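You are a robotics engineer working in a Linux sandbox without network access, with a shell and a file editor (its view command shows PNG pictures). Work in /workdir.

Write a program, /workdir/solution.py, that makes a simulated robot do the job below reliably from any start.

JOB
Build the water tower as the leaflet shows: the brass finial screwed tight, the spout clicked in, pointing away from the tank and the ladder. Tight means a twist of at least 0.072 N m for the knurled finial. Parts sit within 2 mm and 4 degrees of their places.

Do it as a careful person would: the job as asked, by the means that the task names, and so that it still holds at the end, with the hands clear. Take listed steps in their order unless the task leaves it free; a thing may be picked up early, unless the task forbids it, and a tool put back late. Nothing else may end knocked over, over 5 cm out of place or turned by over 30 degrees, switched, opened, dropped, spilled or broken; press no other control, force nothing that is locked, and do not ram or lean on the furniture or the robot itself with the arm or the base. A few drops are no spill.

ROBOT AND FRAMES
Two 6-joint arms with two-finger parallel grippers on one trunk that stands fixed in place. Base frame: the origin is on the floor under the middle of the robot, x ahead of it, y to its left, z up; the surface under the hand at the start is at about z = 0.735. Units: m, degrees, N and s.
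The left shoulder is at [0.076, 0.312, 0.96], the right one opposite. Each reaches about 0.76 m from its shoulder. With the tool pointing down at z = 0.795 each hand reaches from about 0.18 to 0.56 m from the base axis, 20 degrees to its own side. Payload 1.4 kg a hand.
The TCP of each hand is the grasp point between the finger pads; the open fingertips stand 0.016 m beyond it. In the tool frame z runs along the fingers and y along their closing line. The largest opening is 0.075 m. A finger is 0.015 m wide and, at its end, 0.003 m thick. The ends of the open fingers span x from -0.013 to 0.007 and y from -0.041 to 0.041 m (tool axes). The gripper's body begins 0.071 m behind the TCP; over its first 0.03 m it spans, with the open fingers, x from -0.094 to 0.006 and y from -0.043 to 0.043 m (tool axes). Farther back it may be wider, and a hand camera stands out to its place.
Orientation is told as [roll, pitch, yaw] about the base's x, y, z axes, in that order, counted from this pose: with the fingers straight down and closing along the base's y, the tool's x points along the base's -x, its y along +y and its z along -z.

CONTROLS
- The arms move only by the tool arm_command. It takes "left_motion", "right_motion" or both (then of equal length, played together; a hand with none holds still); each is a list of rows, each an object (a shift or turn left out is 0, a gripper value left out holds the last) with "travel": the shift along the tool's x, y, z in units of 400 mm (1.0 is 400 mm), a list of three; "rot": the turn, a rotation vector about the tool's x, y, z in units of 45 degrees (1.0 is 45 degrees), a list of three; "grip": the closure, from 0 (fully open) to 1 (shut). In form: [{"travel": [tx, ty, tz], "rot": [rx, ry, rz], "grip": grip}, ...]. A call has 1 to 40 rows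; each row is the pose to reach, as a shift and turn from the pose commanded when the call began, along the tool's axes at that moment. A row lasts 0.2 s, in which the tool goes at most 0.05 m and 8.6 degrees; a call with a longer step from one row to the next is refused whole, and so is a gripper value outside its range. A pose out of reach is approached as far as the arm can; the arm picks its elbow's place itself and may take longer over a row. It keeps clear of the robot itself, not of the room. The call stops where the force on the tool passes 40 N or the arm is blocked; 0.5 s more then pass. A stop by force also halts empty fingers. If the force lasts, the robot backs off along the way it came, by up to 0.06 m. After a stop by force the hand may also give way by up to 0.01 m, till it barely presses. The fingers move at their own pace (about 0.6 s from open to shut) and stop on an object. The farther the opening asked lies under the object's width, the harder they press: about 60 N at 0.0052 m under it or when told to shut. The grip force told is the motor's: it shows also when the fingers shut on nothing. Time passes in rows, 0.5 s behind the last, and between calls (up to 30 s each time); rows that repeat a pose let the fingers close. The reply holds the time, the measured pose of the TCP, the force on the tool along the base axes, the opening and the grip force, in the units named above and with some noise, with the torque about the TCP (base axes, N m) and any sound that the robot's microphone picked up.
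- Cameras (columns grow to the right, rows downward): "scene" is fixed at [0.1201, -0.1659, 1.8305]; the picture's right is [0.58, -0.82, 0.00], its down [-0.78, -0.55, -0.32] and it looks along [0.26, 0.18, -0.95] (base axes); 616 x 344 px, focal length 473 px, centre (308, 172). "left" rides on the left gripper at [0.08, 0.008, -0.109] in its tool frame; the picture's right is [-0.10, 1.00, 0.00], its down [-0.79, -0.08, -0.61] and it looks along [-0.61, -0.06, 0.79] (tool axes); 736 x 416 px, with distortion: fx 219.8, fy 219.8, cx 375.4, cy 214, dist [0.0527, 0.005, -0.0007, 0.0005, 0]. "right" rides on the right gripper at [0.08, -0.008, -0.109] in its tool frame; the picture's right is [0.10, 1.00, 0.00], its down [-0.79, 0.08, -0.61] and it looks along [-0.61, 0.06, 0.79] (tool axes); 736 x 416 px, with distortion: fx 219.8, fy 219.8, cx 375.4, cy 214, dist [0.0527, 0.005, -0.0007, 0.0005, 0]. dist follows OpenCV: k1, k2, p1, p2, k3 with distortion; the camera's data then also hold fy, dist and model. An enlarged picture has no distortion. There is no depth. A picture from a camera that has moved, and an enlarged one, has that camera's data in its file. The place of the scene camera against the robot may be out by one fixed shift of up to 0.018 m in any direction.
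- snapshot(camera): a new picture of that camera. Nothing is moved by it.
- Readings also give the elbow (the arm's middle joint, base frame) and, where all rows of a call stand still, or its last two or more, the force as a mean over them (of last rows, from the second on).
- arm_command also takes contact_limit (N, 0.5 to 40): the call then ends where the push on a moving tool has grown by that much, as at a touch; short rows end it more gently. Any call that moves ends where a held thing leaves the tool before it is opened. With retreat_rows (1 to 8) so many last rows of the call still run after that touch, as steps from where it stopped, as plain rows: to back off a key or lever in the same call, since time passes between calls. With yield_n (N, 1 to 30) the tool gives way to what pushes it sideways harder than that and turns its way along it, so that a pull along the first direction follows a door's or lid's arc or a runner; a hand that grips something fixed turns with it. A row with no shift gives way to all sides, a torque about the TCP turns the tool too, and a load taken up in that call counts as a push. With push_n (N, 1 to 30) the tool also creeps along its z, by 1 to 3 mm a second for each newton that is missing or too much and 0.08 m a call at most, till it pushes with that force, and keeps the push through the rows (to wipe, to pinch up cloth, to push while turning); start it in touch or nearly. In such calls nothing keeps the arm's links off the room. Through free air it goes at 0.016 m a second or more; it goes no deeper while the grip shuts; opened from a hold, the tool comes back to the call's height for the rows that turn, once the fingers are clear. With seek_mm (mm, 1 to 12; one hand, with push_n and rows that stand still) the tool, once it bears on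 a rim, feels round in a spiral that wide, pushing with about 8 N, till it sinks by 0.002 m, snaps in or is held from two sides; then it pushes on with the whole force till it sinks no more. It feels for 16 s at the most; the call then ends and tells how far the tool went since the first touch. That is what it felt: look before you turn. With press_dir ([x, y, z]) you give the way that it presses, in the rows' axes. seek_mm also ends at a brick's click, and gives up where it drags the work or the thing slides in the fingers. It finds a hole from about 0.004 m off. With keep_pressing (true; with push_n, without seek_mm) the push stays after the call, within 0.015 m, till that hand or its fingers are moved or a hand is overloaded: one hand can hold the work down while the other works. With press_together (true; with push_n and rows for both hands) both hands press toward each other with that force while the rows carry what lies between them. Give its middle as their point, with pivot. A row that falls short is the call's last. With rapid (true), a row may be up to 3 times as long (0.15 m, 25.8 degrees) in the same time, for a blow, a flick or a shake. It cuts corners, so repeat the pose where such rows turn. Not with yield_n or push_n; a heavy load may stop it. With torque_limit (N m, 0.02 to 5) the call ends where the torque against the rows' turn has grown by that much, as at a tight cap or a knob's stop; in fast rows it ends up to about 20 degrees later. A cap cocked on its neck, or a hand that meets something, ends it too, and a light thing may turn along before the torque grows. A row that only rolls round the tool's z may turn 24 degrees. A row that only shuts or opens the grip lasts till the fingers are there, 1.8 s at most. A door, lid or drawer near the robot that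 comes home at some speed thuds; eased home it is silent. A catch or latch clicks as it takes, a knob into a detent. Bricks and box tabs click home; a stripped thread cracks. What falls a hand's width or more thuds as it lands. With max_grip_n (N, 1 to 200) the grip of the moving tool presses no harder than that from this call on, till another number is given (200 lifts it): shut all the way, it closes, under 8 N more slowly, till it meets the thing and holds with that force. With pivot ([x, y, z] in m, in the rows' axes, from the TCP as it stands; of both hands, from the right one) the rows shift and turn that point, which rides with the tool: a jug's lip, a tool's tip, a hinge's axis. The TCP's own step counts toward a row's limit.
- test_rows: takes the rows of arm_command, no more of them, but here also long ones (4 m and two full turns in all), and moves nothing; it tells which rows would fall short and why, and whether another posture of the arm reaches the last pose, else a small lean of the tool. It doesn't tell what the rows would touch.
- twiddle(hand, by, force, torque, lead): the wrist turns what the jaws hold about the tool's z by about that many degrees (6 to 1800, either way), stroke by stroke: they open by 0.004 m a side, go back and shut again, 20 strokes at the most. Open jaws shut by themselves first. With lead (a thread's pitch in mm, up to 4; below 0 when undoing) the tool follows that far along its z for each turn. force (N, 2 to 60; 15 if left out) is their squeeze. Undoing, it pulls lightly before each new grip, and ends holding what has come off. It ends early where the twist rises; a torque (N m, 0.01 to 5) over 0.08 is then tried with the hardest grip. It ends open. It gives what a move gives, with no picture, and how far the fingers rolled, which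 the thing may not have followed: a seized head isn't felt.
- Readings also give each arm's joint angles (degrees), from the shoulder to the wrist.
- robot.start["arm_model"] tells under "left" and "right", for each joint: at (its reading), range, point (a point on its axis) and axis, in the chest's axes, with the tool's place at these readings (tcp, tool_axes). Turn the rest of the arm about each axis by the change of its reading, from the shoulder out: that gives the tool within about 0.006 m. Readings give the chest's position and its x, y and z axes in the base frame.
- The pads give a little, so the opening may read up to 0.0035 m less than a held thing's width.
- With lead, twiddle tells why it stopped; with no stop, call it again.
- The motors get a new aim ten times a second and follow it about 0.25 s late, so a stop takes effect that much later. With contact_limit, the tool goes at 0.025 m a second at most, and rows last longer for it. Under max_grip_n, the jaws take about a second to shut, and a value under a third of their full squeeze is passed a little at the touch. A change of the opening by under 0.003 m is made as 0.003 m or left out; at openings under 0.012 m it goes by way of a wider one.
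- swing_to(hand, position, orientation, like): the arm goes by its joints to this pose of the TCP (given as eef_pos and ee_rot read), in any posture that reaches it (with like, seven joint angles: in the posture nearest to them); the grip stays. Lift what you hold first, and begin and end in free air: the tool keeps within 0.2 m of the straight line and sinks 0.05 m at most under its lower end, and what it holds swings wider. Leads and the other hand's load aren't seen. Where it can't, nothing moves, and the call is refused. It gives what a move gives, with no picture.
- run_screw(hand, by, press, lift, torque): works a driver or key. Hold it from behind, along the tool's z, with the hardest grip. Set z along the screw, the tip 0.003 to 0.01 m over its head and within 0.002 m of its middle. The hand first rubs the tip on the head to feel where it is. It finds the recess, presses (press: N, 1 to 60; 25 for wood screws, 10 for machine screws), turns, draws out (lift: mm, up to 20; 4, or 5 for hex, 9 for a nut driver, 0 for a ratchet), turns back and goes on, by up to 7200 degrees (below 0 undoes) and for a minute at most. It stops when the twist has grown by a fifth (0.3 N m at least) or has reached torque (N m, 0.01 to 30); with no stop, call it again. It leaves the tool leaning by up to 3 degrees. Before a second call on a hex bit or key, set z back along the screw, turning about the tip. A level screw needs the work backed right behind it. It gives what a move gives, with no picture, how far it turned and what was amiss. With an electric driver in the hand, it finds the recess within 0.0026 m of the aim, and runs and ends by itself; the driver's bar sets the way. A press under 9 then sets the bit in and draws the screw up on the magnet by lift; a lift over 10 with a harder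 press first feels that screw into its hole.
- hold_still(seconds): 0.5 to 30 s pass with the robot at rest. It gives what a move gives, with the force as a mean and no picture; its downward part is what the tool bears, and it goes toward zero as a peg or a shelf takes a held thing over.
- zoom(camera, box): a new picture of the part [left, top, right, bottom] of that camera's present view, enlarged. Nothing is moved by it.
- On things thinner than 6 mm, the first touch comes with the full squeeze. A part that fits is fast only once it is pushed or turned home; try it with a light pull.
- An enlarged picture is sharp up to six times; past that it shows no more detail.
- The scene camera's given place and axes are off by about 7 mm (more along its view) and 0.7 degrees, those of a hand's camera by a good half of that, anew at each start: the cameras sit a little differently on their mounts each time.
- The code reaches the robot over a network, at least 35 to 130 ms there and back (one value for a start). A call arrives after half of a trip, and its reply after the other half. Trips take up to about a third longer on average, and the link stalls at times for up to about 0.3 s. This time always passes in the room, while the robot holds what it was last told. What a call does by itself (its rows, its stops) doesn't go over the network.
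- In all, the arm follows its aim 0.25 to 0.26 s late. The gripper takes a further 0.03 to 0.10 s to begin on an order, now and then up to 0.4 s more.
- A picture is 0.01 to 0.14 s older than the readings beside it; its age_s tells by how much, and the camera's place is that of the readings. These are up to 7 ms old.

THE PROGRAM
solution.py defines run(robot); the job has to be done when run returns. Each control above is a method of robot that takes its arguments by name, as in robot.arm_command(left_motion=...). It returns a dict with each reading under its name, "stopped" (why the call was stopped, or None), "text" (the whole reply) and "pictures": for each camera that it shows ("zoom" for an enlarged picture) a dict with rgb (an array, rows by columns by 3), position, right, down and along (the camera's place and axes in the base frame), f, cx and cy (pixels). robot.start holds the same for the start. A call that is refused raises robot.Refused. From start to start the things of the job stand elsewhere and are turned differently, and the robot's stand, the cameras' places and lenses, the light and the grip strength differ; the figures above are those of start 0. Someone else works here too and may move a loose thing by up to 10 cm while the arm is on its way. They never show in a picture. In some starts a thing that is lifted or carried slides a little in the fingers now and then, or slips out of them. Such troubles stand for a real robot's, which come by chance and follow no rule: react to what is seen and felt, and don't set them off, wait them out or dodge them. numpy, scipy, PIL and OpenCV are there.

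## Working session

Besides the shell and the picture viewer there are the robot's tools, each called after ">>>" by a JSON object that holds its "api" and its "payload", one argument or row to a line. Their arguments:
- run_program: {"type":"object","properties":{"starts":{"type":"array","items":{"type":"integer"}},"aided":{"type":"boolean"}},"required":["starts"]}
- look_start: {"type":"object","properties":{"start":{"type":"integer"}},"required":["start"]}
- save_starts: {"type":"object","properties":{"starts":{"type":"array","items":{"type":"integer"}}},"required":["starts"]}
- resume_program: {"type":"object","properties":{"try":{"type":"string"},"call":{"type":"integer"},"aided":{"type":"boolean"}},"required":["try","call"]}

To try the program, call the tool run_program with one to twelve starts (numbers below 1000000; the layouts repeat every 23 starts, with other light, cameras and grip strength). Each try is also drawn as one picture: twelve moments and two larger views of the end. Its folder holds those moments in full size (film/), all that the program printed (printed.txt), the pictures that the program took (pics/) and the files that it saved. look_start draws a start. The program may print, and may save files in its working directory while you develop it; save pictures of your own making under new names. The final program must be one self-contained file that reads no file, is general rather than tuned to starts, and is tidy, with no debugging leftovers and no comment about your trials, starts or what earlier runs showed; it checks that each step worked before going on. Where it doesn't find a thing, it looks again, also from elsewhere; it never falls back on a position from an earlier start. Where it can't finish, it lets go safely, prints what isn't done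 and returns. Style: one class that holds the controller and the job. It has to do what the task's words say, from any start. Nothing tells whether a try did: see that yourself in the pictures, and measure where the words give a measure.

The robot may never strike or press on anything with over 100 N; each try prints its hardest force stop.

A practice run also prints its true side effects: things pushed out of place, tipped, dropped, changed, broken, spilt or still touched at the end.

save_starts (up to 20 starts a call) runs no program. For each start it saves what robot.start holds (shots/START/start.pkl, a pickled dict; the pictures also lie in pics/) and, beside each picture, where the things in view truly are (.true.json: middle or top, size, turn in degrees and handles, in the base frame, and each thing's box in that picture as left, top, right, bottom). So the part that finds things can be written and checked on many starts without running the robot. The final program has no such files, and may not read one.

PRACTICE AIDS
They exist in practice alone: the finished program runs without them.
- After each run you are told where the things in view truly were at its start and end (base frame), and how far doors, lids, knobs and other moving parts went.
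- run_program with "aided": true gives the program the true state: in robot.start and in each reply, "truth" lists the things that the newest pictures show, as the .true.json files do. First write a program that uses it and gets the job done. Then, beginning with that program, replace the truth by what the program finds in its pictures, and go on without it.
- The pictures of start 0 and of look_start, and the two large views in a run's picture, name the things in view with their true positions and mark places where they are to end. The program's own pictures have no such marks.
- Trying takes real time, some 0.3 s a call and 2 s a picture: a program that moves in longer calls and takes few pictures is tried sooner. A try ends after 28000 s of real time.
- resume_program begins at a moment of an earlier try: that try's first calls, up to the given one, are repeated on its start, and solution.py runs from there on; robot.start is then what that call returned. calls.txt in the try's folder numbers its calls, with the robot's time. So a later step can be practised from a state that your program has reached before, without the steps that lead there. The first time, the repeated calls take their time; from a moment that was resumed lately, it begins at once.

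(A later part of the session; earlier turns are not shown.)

```bash
cd /workdir && cat src/d_arm.py src/e_models.py src/f_plan.py src/g_find.py
```

```text
# ---------------------------------------------------------------- the arm's chain
# Joint vectors and poses come in batches here: q is (n, 6), poses are (n, 4, 4).

JOINTS = [0, 1, 3, 4, 5, 6]
# How far the links may lie from their readings: mount (6), joint zeros (6), flange (6), sag under gravity (4).
FLAW_MEAN = np.r_[np.zeros(18), 0.5, 0.6, 5.0, 3.7] * DEG
FLAW_SIGMA = np.r_[np.full(3, 25 * MM), 1.2 * DEG, 1.2 * DEG, 2 * DEG, np.array([0.5, 0.7, 0.7, 3, 3, 3]) * DEG,
                   np.full(3, 0.7 * MM), np.full(3, 0.25 * DEG), np.array([0.25, 0.35, 1.5, 2]) * DEG]


def turns_about(axis, angles):
    cross = skew(axis)
    return np.eye(3) + np.sin(angles)[:, None, None] * cross + (1 - np.cos(angles))[:, None, None] * cross @ cross


def signed_angle(a, b, axis):
    return np.arctan2(np.cross(a, b) @ axis, (a * b).sum(-1) - (a @ axis) * (b @ axis))


def chain(model, chest):
    """The joint axes of one arm in the robot's frame."""
    points = np.array(model["point"])[JOINTS] + chest
    axes = unit(np.array(model["axis"])[JOINTS])
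    home = pose(square_up(np.array(model["tool_axes"]).T), np.add(model["tcp"], chest))
    along = np.linalg.lstsq(np.c_[axes[4], -axes[5]], points[5] - points[4], rcond=None)[0]
    return SimpleNamespace(points=points, axes=axes, home=home, wrist=points[4] + along[0] * axes[4],
                           at=np.array(model["at"])[JOINTS] * DEG, limits=np.array(model["range"])[JOINTS] * DEG)


def forward(links, q):
    """Tool poses, and the points and axes of the joints."""
    q = np.atleast_2d(q)
    turn, place = np.tile(np.eye(3), (len(q), 1, 1)), np.zeros((len(q), 3))
    points, axes = [], []
    for point, axis, angles in zip(links.points, links.axes, (q - links.at).T):
        points.append(turn @ point + place)
        axes.append(turn @ axis)
        turn = turn @ turns_about(axis, angles)
        place = points[-1] - turn @ point
    tools = np.tile(np.eye(4), (len(q), 1, 1))
    tools[:, :3, :3], tools[:, :3, 3] = turn, place
    return tools @ links.home, np.stack(points, 1), np.stack(axes, 1)


def backward(links, tools):
    """Joint angles for tool poses; NaN where the arm is too short."""
    motion = tools @ inv(links.home)
    points, axes = links.points, links.axes
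    out = np.cross(axes[1], EZ)
    wrist = motion[:, :3, :3] @ links.wrist + motion[:, :3, 3] - points[0]
    yaw = signed_angle(out, wrist, axes[0])
    undo = turns_about(axes[0], -yaw)
    turn = undo @ motion[:, :3, :3]
    pitch = signed_angle(axes[5], turn @ axes[5], axes[1])
    undo_pitch = turns_about(axes[1], -pitch)
    turn = undo_pitch @ turn
    reach = np.einsum("nij,nj->ni", undo, wrist) + points[0] - (links.wrist - points[3]) @ undo_pitch - points[1]
    upper, fore = points[2] - points[1], points[3] - points[2]
    a, b, c = np.linalg.norm(upper), np.linalg.norm(fore), np.linalg.norm(reach, axis=1)
    cosine = (c * c - a * a - b * b) / (2 * a * b)
    bend = np.arccos(np.where(np.abs(cosine) <= 1, cosine, np.nan))
    shoulder = signed_angle(upper, reach, axes[1]) - np.arctan2(b * np.sin(bend), a + b * np.cos(bend))
    elbow = bend - signed_angle(upper, fore, axes[1])
    q = links.at + np.c_[yaw, shoulder, elbow, pitch - shoulder - elbow, signed_angle(axes[5], turn @ axes[5], axes[4]),
                         -signed_angle(axes[4], axes[4] @ turn, axes[5])]
    middle = links.limits.mean(1)
    return middle + wrap(q - middle, 2 * np.pi)


def sag_loads(links, q):
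    """Gravity's leverage on the four joints that give way under it."""
    tools, points, axes = forward(links, q)
    hand = points[:, 3] + 0.1 * tools[:, :3, 2]
    masses = [[(0.6, points[:, 2]), (1.0, points[:, 3]), (0.7, hand)], [(1.0, points[:, 3]), (0.7, hand)],
              [(1.0, hand)], [(1.0, hand)]]
    return np.stack([sum(m * (np.cross(p - points[:, j], -EZ) * axes[:, j]).sum(1) for m, p in load)
                     for j, load in enumerate(masses, 1)], 1)


def link_angles(links, flaws, q):
    return q + flaws[6:12] + np.pad(sag_loads(links, q) * flaws[18:], ((0, 0), (1, 1)))


def mount_pose(links, flaws, stand):
    shoulder = pose(None, links.points[0])
    return nudge(stand @ shoulder, flaws[:6]) @ inv(shoulder)


def true_tools(links, flaws, stand, q):
    """Where the tool really is on the board for these joint readings; stand is the robot's pose on the board."""
    tools = forward(links, link_angles(links, flaws, np.atleast_2d(q)))[0]
    return mount_pose(links, flaws, stand) @ tools @ nudge(np.eye(4), flaws[12:18])


def joint_readings(links, flaws, stand, tools):
    """The joint readings at which the tool really has these poses on the board."""
    real = backward(links, inv(mount_pose(links, flaws, stand)) @ tools @ inv(nudge(np.eye(4), flaws[12:18])))
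    q = real - flaws[6:12]
    return q + real - link_angles(links, flaws, q)


def gaps(frames, targets):
    turns = Rotation.from_matrix(targets[:, :3, :3] @ frames[:, :3, :3].transpose(0, 2, 1)).as_rotvec()
    return np.c_[targets[:, :3, 3] - frames[:, :3, 3], turns]


def flaw_rates(links, flaws, stand, q, mount):
    """Poses of a camera at 'mount' on the tool, and their change with each flaw."""
    eyes = true_tools(links, flaws, stand, q) @ mount
    rates = [gaps(eyes, true_tools(links, flaws + 1e-5 * e, stand, q) @ mount) / 1e-5 for e in np.eye(len(flaws))]
    return eyes, np.stack(rates, 2)


def calibrate(links, flaws, stand, mount, sightings):
    """The flaws that best explain the sightings, each (joint readings, seen camera pose, covariance)."""
    q, seen, covs = (np.array(column) for column in zip(*sightings))
    trust = np.linalg.inv(covs + spread(0.45, 0.08))
    known = np.diag(FLAW_SIGMA ** -2.0)
    for round_ in range(4):
        eyes, rates = flaw_rates(links, flaws, stand, q, mount)
        miss = gaps(eyes, seen)
        doubt = np.einsum("ni,nij,nj->n", miss, trust, miss) if round_ else np.zeros(len(q))
        pulls = rates.transpose(0, 2, 1) @ trust / (1 + doubt / 25)[:, None, None]
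        info = known + (pulls @ rates).sum(0)
        flaws = flaws + np.linalg.solve(info, np.einsum("nij,nj->i", pulls, miss) + known @ (FLAW_MEAN - flaws))
    return flaws, np.linalg.inv(info)
# ---------------------------------------------------------------- the gripper and the kit
# The board's frame has its origin under the tower's rod, on the board's top. A part's frame is at its foot.

def finger(side):
    """One finger with its pad in the plane y = 0; only its outline as the hand camera sees it is drawn."""
    def section(z, thickness):
        rear, pad = -7.4 - 0.805 * (15.7 - z), 0.029 * (15.7 - z)
        return np.array([(6.2, pad, z), (rear, pad, z), (6.2, thickness, z), (rear, pad + 1.5, z)]) * (1, side, 1)
    tip, knee, root = section(15.7, 2.7), section(-11.2, 7.55), section(-50, 23.9)
    lines = [(tip[2], knee[2]), (knee[2], root[2]), (tip[0], tip[2]), (tip[0], tip[1]), (tip[1], (knee[1] + root[1]) / 2)]
    facing = np.array([0.6, 0, -0.8])
    plate = [(x, side * y, z) for x in (-90, 6.2) for y in (2, 24) for z in (-72, -62)]
    pieces = [hull(np.vstack(pair), "finger", drawn=False) for pair in ((tip, knee), (knee, root), (root, plate))]
    return shape(pieces, [(a * MM, b * MM, facing, facing, True) for a, b in lines])


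def holder(x, y, wx, wy):
    return block((x - wx / 2 - 4.75, x + wx / 2 + 4.75), (y - wy / 2 - 4.75, y + wy / 2 + 4.75), (0, 6), "wood",
                 [(x, y, wx + 1.7, wy + 1.7, 0)])


FINGERS = {side: finger(side) for side in (-1, 1)}
PALM = shape([block((-94, 6), 100, (-118, -68), "finger"), block((-84, -5), 80, (-260, -118), "finger")], spacing=50)
BOARD_FRAME = np.eye(4)
LEG_SEATS = [(21, 23), (21, -23), (-21, 23), (-21, -23)]
LEG_HOLDERS = [(25, 155 + 45 * k) for k in range(4)]
LADDER_HOLDER, SHAFT_HOLDER, SPOUT_HOLDER = (-55, 300), (-55, 150), (-55, 215)
ROD_TOP = 155.7
BASE = shape([block(96, 150, (0, 14), "turf", [(x, y, 13.5, 13.5, 8) for x, y in LEG_SEATS]
                    + [(0, 0, 18.5, 18.5, 8), (0, -59, 16.5, 8.5, 8)])]
             + turned([(1.95, 8), (1.95, ROD_TOP - 1), (1.15, ROD_TOP)], "brass", 16))
FITTINGS = shape([block(sorted((s * 48.6, s * 56.6)), 90, (0, 5), "wood") for s in (-1, 1)]
                 + [block(48, sorted((s * 75.6, s * 83.6)), (0, 5), "wood") for s in (-1, 1)]
                 + [holder(x, y, 13, 13) for x, y in LEG_HOLDERS]
                 + [holder(*LADDER_HOLDER, 16, 8), holder(*SHAFT_HOLDER, 18, 18), holder(*SPOUT_HOLDER, 12, 12)])
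BOARD = shape([block((-165, 355), 760, (-9, 0), "board")], spacing=8)
LEAFLET = shape([hull([(x, y, z) for y in (-211, 211) for x, z in ((154, 0), (350, 0), (350, 266), (344, 266))], "paper")],
                spacing=8)


def plug(wx, wy, top, paint, bore=None):
    """A box on a slightly narrower nose, with a square bore down its middle if one is given."""
    return [block(wx - 2, wy - 2, (0, 1), paint), block(wx, wy, (1, top), paint, [(0, 0, bore, bore, 0)] if bore else ())]


SHAPES = {
    "shaft": shape(plug(18, 18, 62, "red", 5.4)),
    "leg": shape(plug(13, 13, 12, "grey") + [block(8.4, 8.4, (12, 62), "brown")]
                 + turned([(1.9, 62), (1.9, 65.7), (0.8, 68)], "brown", 12)),
    "deck": shape([block(58, 106, (0, 9), "tan", [(x, y, 5, 5, 0) for x, y in LEG_SEATS]
                         + [(0, 0, 5.4, 5.4, 0), (0, 43, 12.5, 12.5, 3)])]
                  + [block(sorted((s * 10, s * 29)), (-53, -50.5), (9, 14), "yellow") for s in (-1, 1)]),
    "tank": shape(turned([(27, 0), (27, 50)], "red"), ring(2.7, 50)),
    "roof": shape(turned([(29.5, 0), (29.5, 8), (4, 20)], "green"), ring(2.7, 20)),
    "finial": shape(turned([(7, 0), (7.45, 1), (7.45, 10), (7, 11), (2.9, 13.1), (4.5, 16), (4.5, 17.7), (1.95, 20.2),
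                            (0.45, 25.1)], "brass", 20), spacing=0.6),
    "ladder": shape(plug(16, 8, 12, "grey")
                    + [block(sorted((s * 5.4, s * 7)), 3, (12, 92), "white") for s in (-1, 1)]),
    "spout": shape(plug(12, 12, 24, "black") + tube((0, 0, 24), (0, 0, 47), 1.95, "black")
                   + tube((0, 4, 17.8), (0, 32, 28.8), 2.35, "white") + tube((0, 31, 30.3), (0, 34, 21.8), 2.35, "white"),
                   spacing=0.7),
}
# ---------------------------------------------------------------- grasps and resting poses

def leaning(azimuth, tilt):
    """A tool pose whose fingers lean from straight down by 'tilt' toward 'azimuth', with the camera trailing."""
    return spin(EZ, azimuth) @ spin(EY, -tilt) @ pose(DOWN)


def grasps(azimuths, width, heights, tilts=range(-140, 150, 10), depths=(4, 9), penalty=0.0, along=0):
    """Tool poses in a part's frame, each with the part's width between the pads and a cost."""
    return [(spin(EZ, azimuth) @ shift(along * MM, 0, height * MM) @ leaning(0, tilt)
             @ shift((0.3 * depth - 0.5) * MM, 0, (depth - 15.7) * MM), width * MM,
             penalty + 0.25 * max(9 - depth, 0) / 5 + 0.012 * (height - heights[0]) + 0.003 * abs(tilt - 25))
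            for azimuth in azimuths for height in heights for tilt in tilts for depth in depths]


def resting(body, turn):
    """The part, turned like this, resting on the plane z = 0 with its middle over the origin."""
    middle = carry(turn, body.middle)
    return shift(-middle[0], -middle[1], -carry(turn, body.corners)[:, 2].min()) @ turn


def kind(name, symmetry, choices, turns, paints):
    body = SHAPES[name]
    low, high = body.corners.min(0) / MM, body.corners.max(0) / MM
    tools, widths, costs = (np.array(column) for column in zip(*choices))
    return SimpleNamespace(name=name, body=body, skin=skin(body), box=block(*zip(low, high), "any", drawn=False),
                           symmetry=symmetry, twins=np.array([spin(EZ, 360 * k / symmetry) for k in range(symmetry)]),
                           grasps=tools, widths=widths, costs=costs, paints=paints,
                           rests=[resting(body, turn) for turn in turns])


UPRIGHT, PRONE, SUPINE = np.eye(4), spin(EY, 90), spin(EY, -90)
ROUND = 24
STEEP = range(-30, 70, 10)
KINDS = {k.name: k for k in [
    kind("shaft", 4, grasps([0], 18, (40, 50), range(-100, 100, 5), (5, 12)), [UPRIGHT, PRONE], ["red"]),
    kind("leg", 4, grasps([0], 8.4, (28, 36, 44, 52), range(-100, 100, 5), (4, 9)), [UPRIGHT, PRONE], ["brown", "grey"]),
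    kind("deck", 1, grasps([90, -90], 58, (5,), STEEP, (0, 2, 7)), [UPRIGHT], ["tan", "yellow"]),
    kind("tank", ROUND, grasps([0], 54, (25, 36), range(-100, 100, 10), (12,)), [UPRIGHT, PRONE], ["red"]),
    kind("roof", ROUND, grasps([0], 59, (5,), STEEP, (0, 2)), [UPRIGHT], ["green"]),
    kind("finial", ROUND, grasps([0], 15, (6,), depths=(0, 2, 5)), [UPRIGHT, PRONE], ["brass"]),
    kind("ladder", 2, grasps([90], 14, (28, 40, 55), range(-100, 100, 10))
         + grasps([0], 3, (28, 45, 65, 86), range(-100, 100, 10), penalty=0.5),
         [UPRIGHT, spin(EX, 90)], ["white", "grey"]),
    kind("spout", 1, grasps([90, -90], 12, (17,), range(-30, 90, 10), (2, 5))
         + grasps([0, 180], 3.9, (37,), depths=(0, 2, 4), penalty=0.5), [PRONE, SUPINE, UPRIGHT], ["black", "white"]),
]}


# ---------------------------------------------------------------- clearance

# Convex pieces of the hand in the tool's frame, each with the extra room that it should be given.
HAND_BODY = [(block((-94, 6), 90, (-98, -68), "any", drawn=False), 2 * MM),
             (block((-92, -70), 30, (-118, -98), "any", drawn=False), 3 * MM),
             (block((-76, -13), 62, (-205, -98), "any", drawn=False), 3 * MM),
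             (block((-13, 85), 24, (-138, -126), "any", drawn=False), 2 * MM),
             (moved(block(25, 41, (-26, 0), "any", drawn=False), shift(0.08, 0, -0.109) @ spin(EY, -38)), 2 * MM)]
HAND_SPACE = block((-120, 130), 170, (-250, 40), "any", drawn=False)
PEDESTAL = block((-300, 178), 900, (700, 870), "any", drawn=False)
LINK_RADIUS = 45 * MM


def hand_solid(width, load=()):
    """The hand at this opening, with the pieces that it carries, as stacked planes and as corner points."""
    pieces = [(moved(p, shift(y=side * width / 2)), 0.0) for side in (-1, 1) for p in FINGERS[side].pieces]
    pieces += HAND_BODY + [(p, 0.0) for p in load]
    return SimpleNamespace(planes=np.vstack([p.planes - (0, 0, 0, room) for p, room in pieces]),
                           starts=np.cumsum([0] + [len(p.planes) for p, _ in pieces[:-1]]),
                           corners=np.vstack([p.corners for p, _ in pieces]),
                           rooms=np.concatenate([np.full(len(p.corners), room) for p, room in pieces]))


def wall_clearance(solid, tools, walls):
    corners = solid.corners @ tools[:, :3, :3].transpose(0, 2, 1) + tools[:, None, :3, 3]
    return np.min([(depth_outside(planes, corners) - solid.rooms).min(1) for planes in walls], axis=0)


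def point_clearance(solid, tool, points):
    local = (points - tool[:3, 3]) @ tool[:3, :3]
    low, high = solid.corners.min(0) - 20 * MM, solid.corners.max(0) + 20 * MM
    local = local[((local > low) & (local < high)).all(1)]
    if not len(local):
        return 20 * MM
    return np.maximum.reduceat(solid.planes[:, :3] @ local.T + solid.planes[:, 3:], solid.starts).min()


def joint_room(links, q):
    """Degrees left to the nearest joint limit or to the stretched arm; negative out of reach."""
    upper, fore = np.diff(links.points[1:4], axis=0)
    bend = q[:, 2] - links.at[2] + signed_angle(upper, fore, links.axes[1])
    room = np.c_[q - links.limits[:, 0], links.limits[:, 1] - q, (bend - 12 * DEG) / 2].min(1) / DEG
    return np.nan_to_num(room, nan=-1.0)


def between(start, end, step, turn=4.0):
    """Poses on the straight way to 'end', at most 'step' metres and 'turn' degrees apart."""
    way = gap(start, end)
    count = int(np.ceil(max(np.linalg.norm(way[:3]) / step, np.linalg.norm(way[3:]) / (turn * DEG), 1)))
    return [nudge(start, way * (k + 1) / count) for k in range(count)]


def backed_off(tool, distance):
    """The tool drawn back along the fingers and upward."""
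    away = EZ - tool[:3, 2]
    return shift(*(distance * unit(away - tool[:3, 1] * (away @ tool[:3, 1])))) @ tool


BASE_SKIN, FITTINGS_SKIN = skin(BASE), skin(FITTINGS)
# The table beside the board holds other people's things.
CLUTTER = [block((-200, 600), (-1000, -520), (-9, 90), "any", drawn=False),
           block((130, 600), (430, 1000), (-9, 300), "any", drawn=False)]
JOINT_LEVERS = np.array([0.45, 0.45, 0.35, 0.22, 0.18, 0.12])
HOVER = 45 * MM
REGRASP_COST = 3.0


def resample(way, step):
    """Joint angles along a chain of straight joint moves, with the rough distance that the hand has gone."""
    marks = np.r_[0, np.cumsum(np.linalg.norm(np.diff(way, axis=0) * JOINT_LEVERS, axis=1) + 1e-9)]
    along = np.linspace(0, marks[-1], int(marks[-1] / step) + 2)
    return np.stack([np.interp(along, marks, column) for column in way.T], 1), along


def opening_for(width):
    return min(max(width + 7 * MM, 13 * MM), 75 * MM)


def standoff(station):
    """How far beside and above a station's way in the free travel ends."""
    return 8 * MM if station.pose[2, 3] + station.rise > ROD_TOP * MM else 35 * MM


def settled(part_kind, frame):
    """The pose, spun about a lying round part's own axis so that its y axis is level."""
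    if part_kind.symmetry != ROUND or frame[2, 2] > 0.7:
        return frame
    return frame @ spin(EZ, np.arctan2(frame[2, 1], frame[2, 0]) / DEG)


def least_spun(part_kind, frame, like):
    """Among the poses that look the same as 'frame', the one nearest to 'like'."""
    turn = frame[:3, :3].T @ like[:3, :3]
    spun = np.arctan2(turn[1, 0] - turn[0, 1], turn[0, 0] + turn[1, 1]) / DEG
    period = 360 / part_kind.symmetry
    return frame @ spin(EZ, spun if part_kind.symmetry == ROUND else period * round(spun / period))


def free_places(points, part_kind, rest, yaws):
    """For each yaw and each patch of the board, the resting pose that is farthest from these points, and how far."""
    step, corner = 3 * MM, np.array([-0.165, -0.378])
    free = np.ones((106, 253), np.uint8)
    free[[0, -1]] = free[:, [0, -1]] = 0
    cells = np.clip(np.rint((points[:, :2] - corner) / step).astype(int), 0, np.subtract(free.shape, 1))
    free[cells[:, 0], cells[:, 1]] = 0
    distance = cv2.distanceTransform(free, cv2.DIST_L2, 5) * step
    for yaw in yaws:
        frame = spin(EZ, yaw) @ rest
        cells = np.rint(carry(frame, part_kind.skin)[:, :2] / step).astype(np.int32)
        half = np.abs(cells).max()
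        footprint = np.zeros((2 * half + 1,) * 2, np.uint8)
        cv2.fillConvexPoly(footprint, cv2.convexHull(cells[:, ::-1] + half), 1)
        room = cv2.erode(distance, footprint)
        for i, j in itertools.product(range(0, 104, 26), range(0, 252, 28)):
            patch = room[i:i + 26, j:j + 28]
            if patch.max() > 9 * MM:
                cell = np.add(np.unravel_index(patch.argmax(), patch.shape), (i, j))
                yield shift(*(corner + step * cell)) @ frame, patch.max()


def grasp_nodes(stations, twins, tools, widths):
    """Every grasp at every station that keeps the hand off the board: station, grasp, tool pose and cost."""
    local = (twins[:, None] @ tools).reshape(-1, 4, 4)
    grasp = np.tile(np.arange(len(tools)), len(twins))
    solids = {width: hand_solid(opening_for(width)) for width in set(widths)}
    usable, columns = {}, []
    for k, station in enumerate(stations):
        level = tuple(station.pose[2].round(5))
        if level not in usable:
            frames, height = station.pose @ local, np.zeros(len(local))
            floor = [np.array([[0, 0, 1, -ground(station.pose[:3, 3])]])]
            for width, solid in solids.items():
                height[widths[grasp] == width] = wall_clearance(solid, frames[widths[grasp] == width], floor)
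            lean = np.abs(frames[:, 2, 1])
            chosen = np.flatnonzero((height > 0.2 * MM) & (lean < 0.3) & (frames[:, 2, 2] < 0.2))
            usable[level] = chosen, 3 * lean[chosen] + 0.5 * np.exp(-height[chosen] / (1.5 * MM))
        chosen, cost = usable[level]
        columns.append((np.full(len(chosen), k), grasp[chosen], station.pose @ local[chosen], cost + station.cost))
    return SimpleNamespace(**dict(zip(("place", "grasp", "tools", "cost"), map(np.concatenate, zip(*columns)))))


def cheapest_chain(place, mode, cost, mode_costs, stations, held):
    """Nodes that alternately take and put the part, from station 1 (or the mode held) to station 0, and their cost."""
    left = np.r_[0.0, np.full(stations - 1, np.inf)]
    for _ in range(4 if stations > 2 else 1):
        put = cost + np.where(place == 1, np.inf, left[place])
        carried = np.full(len(mode_costs), np.inf)
        np.minimum.at(carried, mode, put)
        take = np.where(mode == held, np.inf, cost + (carried + mode_costs)[mode])
        np.minimum.at(left, place, take)
    total = left[1] if held < 0 else carried[held] + mode_costs[held]
    nodes, here, now = [], 1, held
    while np.isfinite(total) and here != 0:
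        if now < 0:
            nodes.append(np.where(place == here, take, np.inf).argmin())
            now = mode[nodes[-1]]
        nodes.append(np.where(mode == now, put, np.inf).argmin())
        here, now = place[nodes[-1]], -1
    return nodes, total
# ---------------------------------------------------------------- finding things by colour and outline

# Ranges of log(red / green), log(blue / green) and log(green), all relative to the blue board.
PAINTS = {"red": ((0.60, -0.70, -2.5), (1.50, -0.10, 0.3)), "brown": ((0.35, -0.70, -2.2), (0.80, -0.25, -0.4)),
          "tan": ((0.34, -0.80, -1.4), (0.62, -0.42, 0.5)), "yellow": ((0.20, -2.50, -1.0), (0.60, -0.70, 0.8)),
          "green": ((-0.12, -0.36, -1.5), (0.14, -0.10, -0.1)), "brass": ((0.15, -2.50, -1.8), (0.65, -0.52, 0.9)),
          "black": ((0.08, -0.26, -2.2), (0.32, 0.02, -0.45)), "grey": ((0.12, -0.40, -1.0), (0.34, -0.10, 0.5)),
          "white": ((0.10, -0.28, -0.5), (0.32, -0.05, 0.9))}


def bluish(colours):
    return np.abs(np.log(np.maximum(colours[..., 2], 1) / np.maximum(colours[..., 0], 1)) - 0.48) < 0.27


def locate_board(views, height):
    """Where the tower's rod stands in the robot's frame, from the blue in these pictures."""
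    step = 6 * MM
    x, y = np.meshgrid(np.arange(0.0, 1.1, step), np.arange(-0.8, 0.8, step), indexing="ij")
    points = np.stack([x, y, 0 * x + height], -1)
    blue = np.zeros(x.shape, bool)
    for view in views:
        local = carry(inv(view.eye), points)
        pixels = project(view, local)
        blue |= (local[..., 2] > 0.05) & in_picture(view, pixels) & bluish(sample(view.image, pixels))
    low, high = BOARD.corners.min(0), BOARD.corners.max(0)
    u, v = np.meshgrid(*(np.arange(low[k] - 8 * step, high[k] + 8 * step, step) for k in (0, 1)), indexing="ij")
    board = (u > low[0]) & (u < high[0]) & (v > low[1]) & (v < high[1])
    covered = ((np.abs(u) < 0.048) & (np.abs(v) < 0.075)) | ((u > 0.154) & (np.abs(v) < 0.211))
    template = np.where(board & ~covered, 1.0, -1.0).astype(np.float32)
    match = cv2.matchTemplate(blue.astype(np.float32), template, cv2.TM_CCORR)
    i, j = np.unravel_index(match.argmax(), match.shape)
    return np.array([x[i, j] - u[0, 0], y[i, j] - v[0, 0], height])


def board_tint(view, eye):
    """The board's colour in this picture, or None if too little of it shows."""
    points = np.mgrid[-0.15:0.15:0.012, -0.36:0.36:0.012, 0:1].reshape(3, -1).T
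    local = carry(inv(eye), points)
    pixels = project(view, local)
    pixels = pixels[(local[:, 2] > 0.05) & in_picture(view, pixels)]
    colours = sample(view.image, pixels[None])[0] if len(pixels) else np.zeros((0, 3))
    colours = colours[bluish(colours)]
    return np.median(colours, axis=0) if len(colours) > 60 else None


def painted(view, tint, paints):
    logs = np.log(np.maximum(view.image, 3) / tint).astype(np.float32)
    tones = np.dstack([logs[..., 0] - logs[..., 1], logs[..., 2] - logs[..., 1], logs[..., 1]])
    return np.any([cv2.inRange(tones, *PAINTS[paint]) > 0 for paint in paints], axis=0)


def on_plane(view, eye, pixels, height):
    """Where the pixels' rays meet a level plane; rays that miss it end far off."""
    rays = sight(view, pixels) @ eye[:3, :3].T
    reach = (height - eye[2, 3]) / np.minimum(rays[:, 2], -1e-6)
    return eye[:3, 3] + rays * np.where(reach > 0, np.minimum(reach, 9.0), 9.0)[:, None]


def ground(point):
    """Height of the board or the table under this point."""
    return 0.0 if point[0] > -0.168 and abs(point[1]) < 0.381 else -9 * MM


def unexplained(view, eye, mask, known, height):
    """The mask without the pixels that show known things or lie outside the work area."""
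    out = np.zeros(mask.shape, bool)
    if len(rows):
        points = on_plane(view, eye, np.c_[columns, rows], height)
        keep = np.flatnonzero((np.abs(points[:, 0] - 0.04) < 0.225 + height) & (np.abs(points[:, 1]) < 0.5))
        keep = keep[~hidden(on_plane(view, eye, np.c_[columns, rows][keep], 0.0), eye[:3, 3], known)]
        out[rows[keep], columns[keep]] = True
    return out


def colour_spots(view, eye, tint, part_kind, known):
    """Places of patches in the part's main colour, each with how far its size is from the part's."""
    height = carry(part_kind.rests[0], part_kind.body.middle)[2]
    mask = unexplained(view, eye, painted(view, tint, part_kind.paints[:1]), known, height)
    mask = cv2.morphologyEx(mask.astype(np.uint8), cv2.MORPH_OPEN, np.ones((3, 3), np.uint8))
    mask = cv2.morphologyEx(mask, cv2.MORPH_CLOSE, np.ones((5, 5), np.uint8))
    _, _, stats, centres = cv2.connectedComponentsWithStats(mask)
    spots = []
    for area, centre in zip(stats[1:, 4], centres[1:]):
        point = on_plane(view, eye, centre, height)[0]
        drawn = silhouette(view, eye, part_kind.body, shift(*point[:2]) @ part_kind.rests[0])
        ratio = area / max(drawn[0].sum(), 1)
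        if 0.12 < ratio < 4:
            spots.append((point, abs(np.log(ratio / 0.8))))
    return spots


def silhouette(view, eye, body, frame, scale=1.0):
    """A mask of the thing as the camera sees it, and the pixel of the mask's corner."""
    local = inv(eye) @ frame
    outlines = [np.clip(project(view, carry(local, p.corners)), -2000, 2000) * scale for p in body.pieces]
    corner = np.floor(np.vstack(outlines).min(0))
    size = np.ceil(np.vstack(outlines).max(0) - corner).astype(int) + 1
    mask = np.zeros(size[::-1], np.uint8)
    for points in outlines:
        cv2.fillConvexPoly(mask, cv2.convexHull(((points - corner) * 8).astype(np.int32)), 1, shift=3)
    return mask, corner


def likely_poses(view, eye, tint, part_kind, spot, known, count=5):
    """Resting poses near the spot whose silhouettes best cover the part's colours, with the share covered."""
    body = part_kind.body
    size = np.ptp(body.corners, axis=0).max() * view.f[0] / np.linalg.norm(spot - eye[:3, 3])
    scale, pad = min(1.0, 70 / size), 120
    colour = painted(view, tint, part_kind.paints)
    value = np.where(colour, 0.15, -1.0) + 0.85 * unexplained(view, eye, colour, known, spot[2])
    value = np.pad(cv2.resize(value.astype(np.float32), None, fx=scale, fy=scale, interpolation=cv2.INTER_AREA), pad,
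                   constant_values=-0.3)
    reach, found = int(0.6 * size * scale) + 4, []
    for rest in part_kind.rests:
        period = 360 // part_kind.symmetry if rest[2, 2] > 0.9 else 360
        for yaw in range(0, period, 15):
            frame = shift(spot[0], spot[1], ground(spot)) @ spin(EZ, yaw) @ rest
            mask, corner = silhouette(view, eye, body, frame, scale)
            left, top = np.maximum(corner.astype(int) + pad - reach, 0)
            window = value[top:top + mask.shape[0] + 2 * reach, left:left + mask.shape[1] + 2 * reach]
            if window.shape[0] < mask.shape[0] or window.shape[1] < mask.shape[1]:
                continue
            _, best, _, at = cv2.minMaxLoc(cv2.matchTemplate(window, mask.astype(np.float32), cv2.TM_CCORR))
            middle = carry(frame, body.middle)
            pixel = project(view, carry(inv(eye), middle)) + (np.add(at, (left, top)) - pad - corner) / scale
            moved_to = on_plane(view, eye, pixel, middle[2])[0]
            found.append((best, shift(*(moved_to - middle)) @ frame, 0.5 + 0.5 * best / mask.sum()))
    found.sort(key=lambda row: -row[0])
    return [(frame, share) for best, frame, share in found[:count] if best > 0.7 * found[0][0] and share > 0.55]


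def fit_part(views, part_kind, frame, cov, blockers):
    """The fit of one part near this pose, with the pose that it gives."""
    found = fit(views, [(part_kind.body, frame)], carry(frame, part_kind.body.middle), cov, blockers, limit=320)
    found.pose = found.motion @ frame
    return found
```

```bash
cd /workdir && cat src/h1_motion.py src/h2_look.py
```

```text
# ---------------------------------------------------------------- the builder

BOARD_HEIGHT = 0.744
WIDEST = 75 * MM
SQUEEZE = 40.0
GAZE = unit(np.array([-0.36, 0.0, 0.93]))
# Where to look for parts: hand, point on the board (mm), turn away from the arm's plane and tilt (degrees).
VANTAGES = [("right", (-40, -250), -20, 0), ("left", (-30, 230), 15, 0), ("right", (0, -150), 35, 25),
            ("left", (-30, 80), -35, 25), ("right", (-40, -40), -25, 20), ("left", (40, 150), 35, 30),
            ("right", (40, -300), 25, 15), ("left", (-60, 330), -40, 5), ("right", (-110, -300), 60, -10),
            ("left", (-100, 0), 0, 0), ("right", (80, -60), 20, 10), ("left", (80, 60), -10, 15)]


class TowerBuilder:
    """Holds the controller of both arms and the steps of the job. All poses are in the board's frame."""

    def __init__(self, robot):
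        self.robot = robot
        self.rng = np.random.default_rng(0)
        start = robot.start
        views = {name: lens(picture) for name, picture in start["pictures"].items()}
        self.stand = shift(*-locate_board(views.values(), BOARD_HEIGHT))
        self.hands = {name: SimpleNamespace(
            name=name, links=chain(start["arm_model"][name], start["chest position"]), flaws=FLAW_MEAN.copy(),
            doubt=np.diag(FLAW_SIGMA ** 2), sightings=[], drift=np.eye(4), optics=views[name], tint=None, grip=0.0,
            part=None, hold=None, parked=False) for name in ("right", "left")}
        self.take_readings(start)
        for hand in self.hands.values():
            hand.aim = hand.read
            hand.mount = inv(hand.read) @ hand.optics.eye
        self.parts = [self.new_part("shaft", None, (0, 0, 8), (ROD_TOP, 14))]
        self.parts += [self.new_part("leg", home, (*seat, 8), (14,)) for home, seat in zip(LEG_HOLDERS, LEG_SEATS)]
        self.parts += [self.new_part("deck", None, (0, 0, 70), (ROD_TOP, 76)),
                       self.new_part("tank", None, (0, 0, 79), (ROD_TOP,)),
                       self.new_part("roof", None, (0, 0, 129), (ROD_TOP,)),
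                       self.new_part("finial", None, (0, 0, 149), (ROD_TOP,)),
                       self.new_part("ladder", LADDER_HOLDER, (0, -59, 8), (14,)),
                       self.new_part("spout", None, (0, 43, 73), (79,))]

    @staticmethod
    def new_part(name, home, seat, mouths):
        """A part with its seat in the tower and the heights at which its foot meets a hole or the rod (mm)."""
        return SimpleNamespace(kind=KINDS[name], pose=None if home is None else shift(home[0] * MM, home[1] * MM),
                               seat=shift(*np.multiply(seat, MM)), mouths=np.multiply(mouths, MM), fitted=False,
                               last_seen=None)

    # ------------------------------------------------------------ readings and motion

    def take_readings(self, reply):
        for name, hand in self.hands.items():
            turn = Rotation.from_euler("xyz", reply[name + "_ee_rot"], degrees=True).as_matrix()
            hand.read = pose(turn @ DOWN, reply[name + "_eef_pos"])
            hand.q = backward(hand.links, hand.read[None])[0]
            if np.isnan(hand.q).any():
                hand.q = np.array(reply[name + "_joint angles"])[JOINTS] * DEG
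            hand.width = reply[name + "_gripper_width"]
            hand.force = np.array(reply[name + "_wrist_force"])
            hand.torque = np.array(reply[name + "_wrist_torque"])

    def tools(self, hand, q):
        return hand.drift @ true_tools(hand.links, hand.flaws, self.stand, q)

    def tool(self, hand):
        return self.tools(hand, hand.q)[0]

    def joints(self, hand, tools):
        return joint_readings(hand.links, hand.flaws, self.stand, inv(hand.drift) @ np.reshape(tools, (-1, 4, 4)))

    def held_pose(self, hand):
        return self.tool(hand) @ hand.hold

    def aimed(self, hand):
        """The pose that the hand is being told to hold."""
        q = backward(hand.links, hand.aim[None])
        return self.tools(hand, hand.q if np.isnan(q).any() else q)[0]

    def play(self, hand, aims, **options):
        """Commands the hand through poses given as the robot reads them."""
        hand.parked, aims = False, list(aims)
        while aims:
            steps = [gap(np.eye(4), inv(hand.aim) @ aim) for aim in aims[:40]]
            steps = list(itertools.takewhile(lambda step: np.linalg.norm(step[3:]) < 160 * DEG, steps))
            rows = [{"travel": list(s[:3] / 0.4), "rot": list(s[3:] / (45 * DEG)), "grip": hand.grip} for s in steps]
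            reply = self.robot.arm_command(**{hand.name + "_motion": rows}, **options)
            self.take_readings(reply)
            hand.aim, aims = aims[len(rows) - 1], aims[len(rows):]
            if reply["stopped"] or "out of reach" in reply["text"]:
                hand.aim = hand.read
                raise RuntimeError(f"the {hand.name} hand was stopped: {reply['stopped'] or 'out of reach'}")
        return reply

    def glide(self, hand, targets, step=8 * MM, **options):
        """Moves the tool in straight lines through the targets."""
        tools = [self.aimed(hand)]
        for target in targets:
            tools += between(tools[-1], target, step)
        q = self.joints(hand, tools[1:])
        if joint_room(hand.links, q).min() < 0:
            raise RuntimeError(f"the {hand.name} hand cannot reach that far")
        return self.play(hand, forward(hand.links, q)[0], **options)

    def set_jaws(self, hand, opening, squeeze=SQUEEZE):
        hand.grip = float(np.clip(1 - opening / WIDEST, 0, 1))
        self.play(hand, [hand.aim] * (1 if opening else 3), max_grip_n=squeeze)

    def other(self, hand):
        return self.hands["left" if hand.name == "right" else "right"]

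    def loose_things(self, without=None):
        held = [hand.part for hand in self.hands.values()]
        return [p for p in self.parts if p.pose is not None and p is not without and not any(p is h for h in held)]

    def arm_space(self, hand, q):
        """Planes of the solids that the hand and its forearm take up in this posture."""
        joints = carry(mount_pose(hand.links, hand.flaws, self.stand), forward(hand.links, q)[1][0])
        forearm = hull([joints[k] / MM + 55 * sign * axis for k in (2, 3) for sign in (-1, 1) for axis in np.eye(3)],
                       "any", drawn=False)
        return [moved(HAND_SPACE, self.tools(hand, q)[0]).planes, forearm.planes]

    def obstacles(self, hand, without=None):
        """Points on everything small, and the planes of the large solids."""
        points = [BASE_SKIN, FITTINGS_SKIN] + [carry(p.pose, p.kind.skin) for p in self.loose_things(without)]
        walls = [BOARD.pieces[0].planes, np.array([[0, 0, 1, 9 * MM]]), LEAFLET.pieces[0].planes,
                 moved(PEDESTAL, self.stand).planes] + [solid.planes for solid in CLUTTER]
        if hand is not None:
            other = self.other(hand)
            walls += self.arm_space(other, other.q)
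            points += [carry(self.held_pose(other), other.part.kind.skin)] if other.part else []
        return np.vstack(points), walls

    def clearances(self, hand, solid, q, obstacles):
        """The room round the hand and the forearm in each of these postures, one at a time."""
        points, walls = obstacles
        tools = self.tools(hand, q)
        joints = carry(mount_pose(hand.links, hand.flaws, self.stand), forward(hand.links, q)[1])
        balls = np.stack([joints[:, 4], joints[:, 3], 0.75 * joints[:, 3] + 0.25 * joints[:, 2]], 1)
        room = np.minimum(wall_clearance(solid, tools, walls),
                          np.min([depth_outside(w, balls).min(1) for w in walls], axis=0) - LINK_RADIUS)
        for tool, centres, least in zip(tools, balls, room):
            high = points[points[:, 2] > centres[:, 2].min() - LINK_RADIUS - 20 * MM]
            links = np.linalg.norm(high[:, None] - centres, axis=2).min(initial=1.0) - LINK_RADIUS
            yield min(least, links, point_clearance(solid, tool, points))

    def loaded(self, hand):
        return hand_solid(hand.width, [moved(hand.part.kind.box, hand.hold)] if hand.part else [])

    def route(self, hand, end, margin):
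        """Joint angles along a way to 'end' that keeps the margin except close to its two ends."""
        solid, obstacles = self.loaded(hand), self.obstacles(hand)
        ends = np.array([hand.q, end])
        first, last = (min(room, margin) - 1 * MM for room in self.clearances(hand, solid, ends, obstacles))
        ways = [ends]
        for count in (1, 2, 2) * 80:
            shares = np.sort(self.rng.uniform(-0.2, 1.2, count)).clip(0, 1)[:, None]
            tools = self.tools(hand, hand.q + shares * (end - hand.q))
            tools[:, :3, 3] += np.c_[self.rng.normal(0, 0.04, (count, 2)), self.rng.uniform(0, 0.18, count)]
            vias = np.clip(self.joints(hand, tools), hand.links.limits[:, 0] + 0.06, hand.links.limits[:, 1] - 0.06)
            if joint_room(hand.links, vias).min() > 1:
                ways.append(np.vstack([hand.q, vias, end]))
        ways.sort(key=lambda way: np.linalg.norm(np.diff(way, axis=0) * JOINT_LEVERS, axis=1).sum())
        for way in ways:
            q, along = resample(way, 9 * MM)
            need = np.minimum(margin, np.minimum(first + 0.2 * along, last + 0.2 * (along[-1] - along)))
            order = self.rng.permutation(len(q))
            if all(room >= least for room, least in zip(self.clearances(hand, solid, q[order], obstacles), need[order])):
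                return way
        raise RuntimeError(f"no free way for the {hand.name} hand")

    def travel(self, hand, end, margin=15 * MM):
        """Moves the arm to these joint angles round whatever stands in the way."""
        hand.drift = np.eye(4)
        q, _ = resample(self.route(hand, end, margin), 1 * MM)
        aims = forward(hand.links, q)[0]
        steps = np.linalg.norm(gaps(aims[:-1], aims[1:]).reshape(-1, 2, 3), axis=2) / (34 * MM, 6.5 * DEG)
        clock = np.r_[0, np.cumsum(steps.max(1))]
        ticks = np.r_[np.cumsum([0.3, 0.6]), np.arange(1.8, clock[-1] - 1.1, 0.9), clock[-1] - np.array([1.1, 0.5, 0.15, 0, 0])]
        self.play(hand, aims[np.searchsorted(clock, np.sort(ticks.clip(0, clock[-1])))])
        hand.aim = nudge(hand.aim, 0.3 * gap(hand.aim, hand.read))

    def park(self, hand):
        if not hand.parked:
            side = 1 if hand.name == "left" else -1
            rest = shift(0.25, side * 0.47, 1.0) @ leaning(side * 40, 15)
            self.travel(hand, backward(hand.links, rest[None])[0])
            hand.parked = True

    def go(self, hand, tool, margin=15 * MM):
        self.park(self.other(hand))
        hand.drift = np.eye(4)
        end = self.joints(hand, tool)
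        if joint_room(hand.links, end)[0] < 0:
            raise RuntimeError(f"the {hand.name} hand cannot reach that far")
        self.travel(hand, end[0], margin)

    @staticmethod
    def gazing(hand, point, azimuth, tilt, distance):
        """The tool pose whose camera looks at the point from this far, past the fingers."""
        return shift(*point) @ leaning(azimuth, tilt) @ shift(*(-hand.mount[:3, 3] - GAZE * distance))

    def face(self, hand, point, turn, tilt, distance, room):
        """Brings the hand's camera to look at a point, from as near the wanted side as the arm can."""
        self.park(self.other(hand))
        azimuth = heading(point - carry(self.stand, hand.links.points[0])) + turn
        options = sorted(itertools.product(range(-90, 91, 15), range(-20, 50, 10), (1, 1.15, 1.3, 1.5)),
                         key=lambda o: abs(o[0]) + 2 * abs(o[1]) + 150 * (o[2] - 1))
        q = self.joints(hand, [self.gazing(hand, point, azimuth + a, tilt + t, distance * d) for a, t, d in options])
        q = q[joint_room(hand.links, q) > 5]
        for end, free in zip(q, self.clearances(hand, self.loaded(hand), q, self.obstacles(hand))):
            if free > 15 * MM and self.tools(hand, end)[0, 2, 3] > room:
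                return self.travel(hand, end)
        raise RuntimeError(f"the {hand.name} hand finds no place to look from")

    def post(self, worker, frames):
        """Joint angles from which the other hand's camera best sees, from the side, the held part's foot at these poses."""
        hand, part = self.other(worker), worker.part
        tools = [frame @ inv(worker.hold) for frame in frames]
        middle = np.mean([frame[:3, 3] for frame in frames], axis=0)
        options = np.array(list(itertools.product(range(-150, 160, 10), (10, 20, 30, 40, 50), (0.24, 0.28, 0.33))))
        posts = np.array([self.gazing(hand, middle, *option) for option in options])
        q = self.joints(hand, posts)
        usable = joint_room(hand.links, q) > 5
        options, q, eyes = options[usable], q[usable], (posts[usable] @ hand.mount)[:, :3, 3]
        foot = part.kind.skin[part.kind.skin[:, 2] < 14 * MM][::3]
        standing = [(BASE, BOARD_FRAME, 0.0)] + [(p.kind.body, p.pose, 2 * MM) for p in self.loose_things()]
        own_sight = unit(frames[0][:3, 3] - (tools[0] @ worker.mount)[:3, 3])
        cost = 3 * (unit(frames[0][:3, 3] - eyes) @ own_sight) ** 2 + 0.01 * np.abs(options[:, 1] - 35) + 5 * options[:, 2]
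        for frame, tool in zip(frames, tools):
            things = standing + self.hand_things(tool, worker.width, 1 * MM)
            cost += [3 / len(frames) * hidden(carry(frame, foot), eye, things).mean() for eye in eyes]
        points, walls = self.obstacles(hand)
        for tool in tools + [backed_off(tools[-1], HOVER), shift(z=20 * MM) @ tools[0]]:
            posture = self.joints(worker, tool)
            walls += [] if np.isnan(posture).any() else self.arm_space(worker, posture)
        q = q[np.argsort(cost)]
        rooms = self.clearances(hand, self.loaded(hand), q, (points, walls))
        return next((end for end, room in zip(q, rooms) if room > 15 * MM), None)
    # ------------------------------------------------------------ looking

    def picture(self, hand, points=None):
        """A picture from the hand's camera: all of its view, or enlarged round these points."""
        if points is None:
            return lens(self.robot.snapshot(camera=hand.name)["pictures"][hand.name])
        optics = hand.optics
        pixels = project(optics, carry(inv(self.tool(hand) @ hand.mount), points)).clip(0, optics.size)
        half = optics.size / 2 * np.clip(((np.ptp(pixels, axis=0) + 16) / optics.size).max(), 1 / 5, 0.8)
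        centre = np.clip((pixels.min(0) + pixels.max(0)) / 2, half, optics.size - half)
        box = [float(edge) for edge in np.r_[centre - half, centre + half]]
        return lens(self.robot.zoom(camera=hand.name, box=box)["pictures"]["zoom"])

    @staticmethod
    def hand_things(tool, width, margin):
        return [(FINGERS[s], tool @ shift(y=s * width / 2), margin) for s in (-1, 1)] + [(PALM, tool, 4 * MM)]

    def blockers(self, without=(), margin=1 * MM):
        """What may hide things from a camera, apart from the base and the parts named."""
        things = [(LEAFLET, BOARD_FRAME, 2 * MM)]
        poses = {id(part): part.pose for part in self.parts}
        for hand in self.hands.values():
            things += self.hand_things(self.tool(hand), hand.width, margin)
            poses.update({id(hand.part): self.held_pose(hand)} if hand.part else {})
        for part in without:
            poses[id(part)] = None
        return things + [(part.kind.body, poses[id(part)], margin) for part in self.parts if poses[id(part)] is not None]

    def fit_mount(self, hand):
        """Measures where the camera sits on the hand by the open fingers."""
        fingers = [(FINGERS[s], shift(y=s * hand.width / 2)) for s in (-1, 1)]
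        close = self.picture(hand, carry(self.tool(hand), [(0, s * 0.055, z) for s in (-1, 1) for z in (0.03, -0.02)]))
        views = [(view, hand.mount) for view in (self.picture(hand), close)]
        found = fit(views, fingers, hand.mount[:3, 3], spread(4, 0.3))
        if found.share > 0.6:
            hand.mount = inv(found.motion) @ hand.mount
        return found.share > 0.6

    def look(self, hand, focus=None, wide=True):
        """Takes pictures and corrects the hand's pose by the base, the holders and the board in them."""
        views = ([self.picture(hand)] if wide else []) + ([] if focus is None else [self.picture(hand, focus)])
        eye = self.tool(hand) @ hand.mount
        rates = flaw_rates(hand.links, hand.flaws, self.stand, hand.q, hand.mount)[1][0]
        cov = rates @ hand.doubt @ rates.T + spread(0.6, 0.12)
        marks = [(BASE, BOARD_FRAME), (FITTINGS, BOARD_FRAME), (BOARD, BOARD_FRAME)]
        for widen in (1, 9):
            found = fit([(view, eye) for view in views], marks, eye[:3, 3], cov * widen, self.blockers())
            if found.share > 0.42 and found.count > 30:
                seen = inv(found.motion) @ eye
                if wide:
                    hand.sightings.append((hand.q, seen, np.linalg.inv(found.info + np.linalg.inv(spread(40, 8)))))
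                    hand.flaws, hand.doubt = calibrate(hand.links, hand.flaws, self.stand, hand.mount, hand.sightings)
                hand.drift = np.eye(4)
                hand.drift = seen @ inv(self.tool(hand) @ hand.mount)
                break
            if found.count < 150:
                break
        eye = self.tool(hand) @ hand.mount
        if wide and hand.tint is None:
            hand.tint = board_tint(views[0], eye)
        return [(view, eye) for view in views]

    def register(self, hand, focus, at_tower):
        """Takes a close picture and places the hand by the tower or the holders in it.

        Gives the picture with its camera's pose, and the doubt left about the hand, as a step about the tool.
        """
        view, eye, centre = self.picture(hand, focus), self.tool(hand) @ hand.mount, self.tool(hand)[:3, 3]
        fitted = [part for part in self.parts if part.fitted and at_tower]
        marks = [(BASE if at_tower else FITTINGS, BOARD_FRAME)] + [(part.kind.body, part.pose) for part in fitted]
        about = lever(centre - focus.mean(0))
        cov = about @ spread(0.9, (0.25, 0.25, 0.45)) @ about.T
        for widen in (1, 16):
            found = fit([(view, eye)], marks, centre, cov * widen, self.blockers(fitted))
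            if found.share > 0.45 and found.count > 25:
                hand.drift = inv(found.motion) @ hand.drift
                return (view, self.tool(hand) @ hand.mount), found.cov
            if found.count < 150:
                break
        return (view, eye), cov

    def refit(self, part, views, cov):
        """Corrects a resting part's pose from these pictures, and tells whether it is there."""
        found = fit_part(views, part.kind, part.pose, cov, self.blockers([part]) + [(BASE, BOARD_FRAME, 0.5 * MM)])
        if found.share > 0.5 and found.count > 20:
            part.pose = found.pose
        return found.share > 0.5 and found.count > 20

    def identify(self, hand, part, view, eye):
        """Looks closer at each patch of the part's colour in the picture, and takes the part's pose if it is one."""
        known = self.blockers([part], 3 * MM) + [(BASE, BOARD_FRAME, 2 * MM), (FITTINGS, BOARD_FRAME, 2 * MM)]
        size = np.linalg.norm(np.ptp(part.kind.body.corners, axis=0))
        for spot, _ in sorted(colour_spots(view, eye, hand.tint, part.kind, known), key=lambda s: s[1])[:3]:
            close = self.picture(hand, spot + 0.8 * size * np.vstack([np.eye(3), -np.eye(3)]))
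            fits = [fit_part([(close, eye)], part.kind, frame, spread((3, 3, 1), (1.5, 1.5, 6)), known)
                    for frame, _ in likely_poses(close, eye, hand.tint, part.kind, spot, known)]
            best = max(fits, key=lambda found: found.score, default=None)
            if best and best.share > 0.6 and best.count > 40:
                part.pose = settled(part.kind, best.pose)
                return

    def search(self, parts):
        """Looks from one place after another until these parts are found."""
        near = next((p.last_seen for p in parts if p.last_seen is not None), None)
        vantages = VANTAGES if near is None else sorted(VANTAGES, key=lambda v: np.linalg.norm(np.multiply(v[1], MM) - near[:2]))
        for name, point, turn, tilt in vantages:
            missing = [part for part in parts if part.pose is None]
            if not missing:
                break
            hand = self.hands[name]
            self.face(hand, np.r_[point, 0] * MM, turn, tilt, 0.28, 0.13)
            (view, eye), = self.look(hand)
            for part in sorted(missing, key=lambda p: -len(p.kind.skin)):
                self.identify(hand, part, view, eye)

    def survey(self):
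        """Calibrates each camera and arm against the board, then finds the loose parts."""
        for hand in self.hands.values():
            self.set_jaws(hand, WIDEST)
        for hand in self.hands.values():
            side, mounted = (1 if hand.name == "left" else -1), False
            for point, turn, tilt in (((-20, 60), 0, 15), ((0, 30), -45, 25), ((0, 110), 45, 10), ((0, 0), 15, 40)):
                self.face(hand, np.array([point[0], side * point[1], 0]) * MM, side * turn, tilt, 0.33, 0.215)
                mounted = mounted or self.fit_mount(hand)
                self.look(hand, BASE.corners[:8])
            if not mounted or len(hand.sightings) < 3 or hand.tint is None:
                raise RuntimeError(f"the {hand.name} camera does not find the board")
        self.search(self.parts)
```

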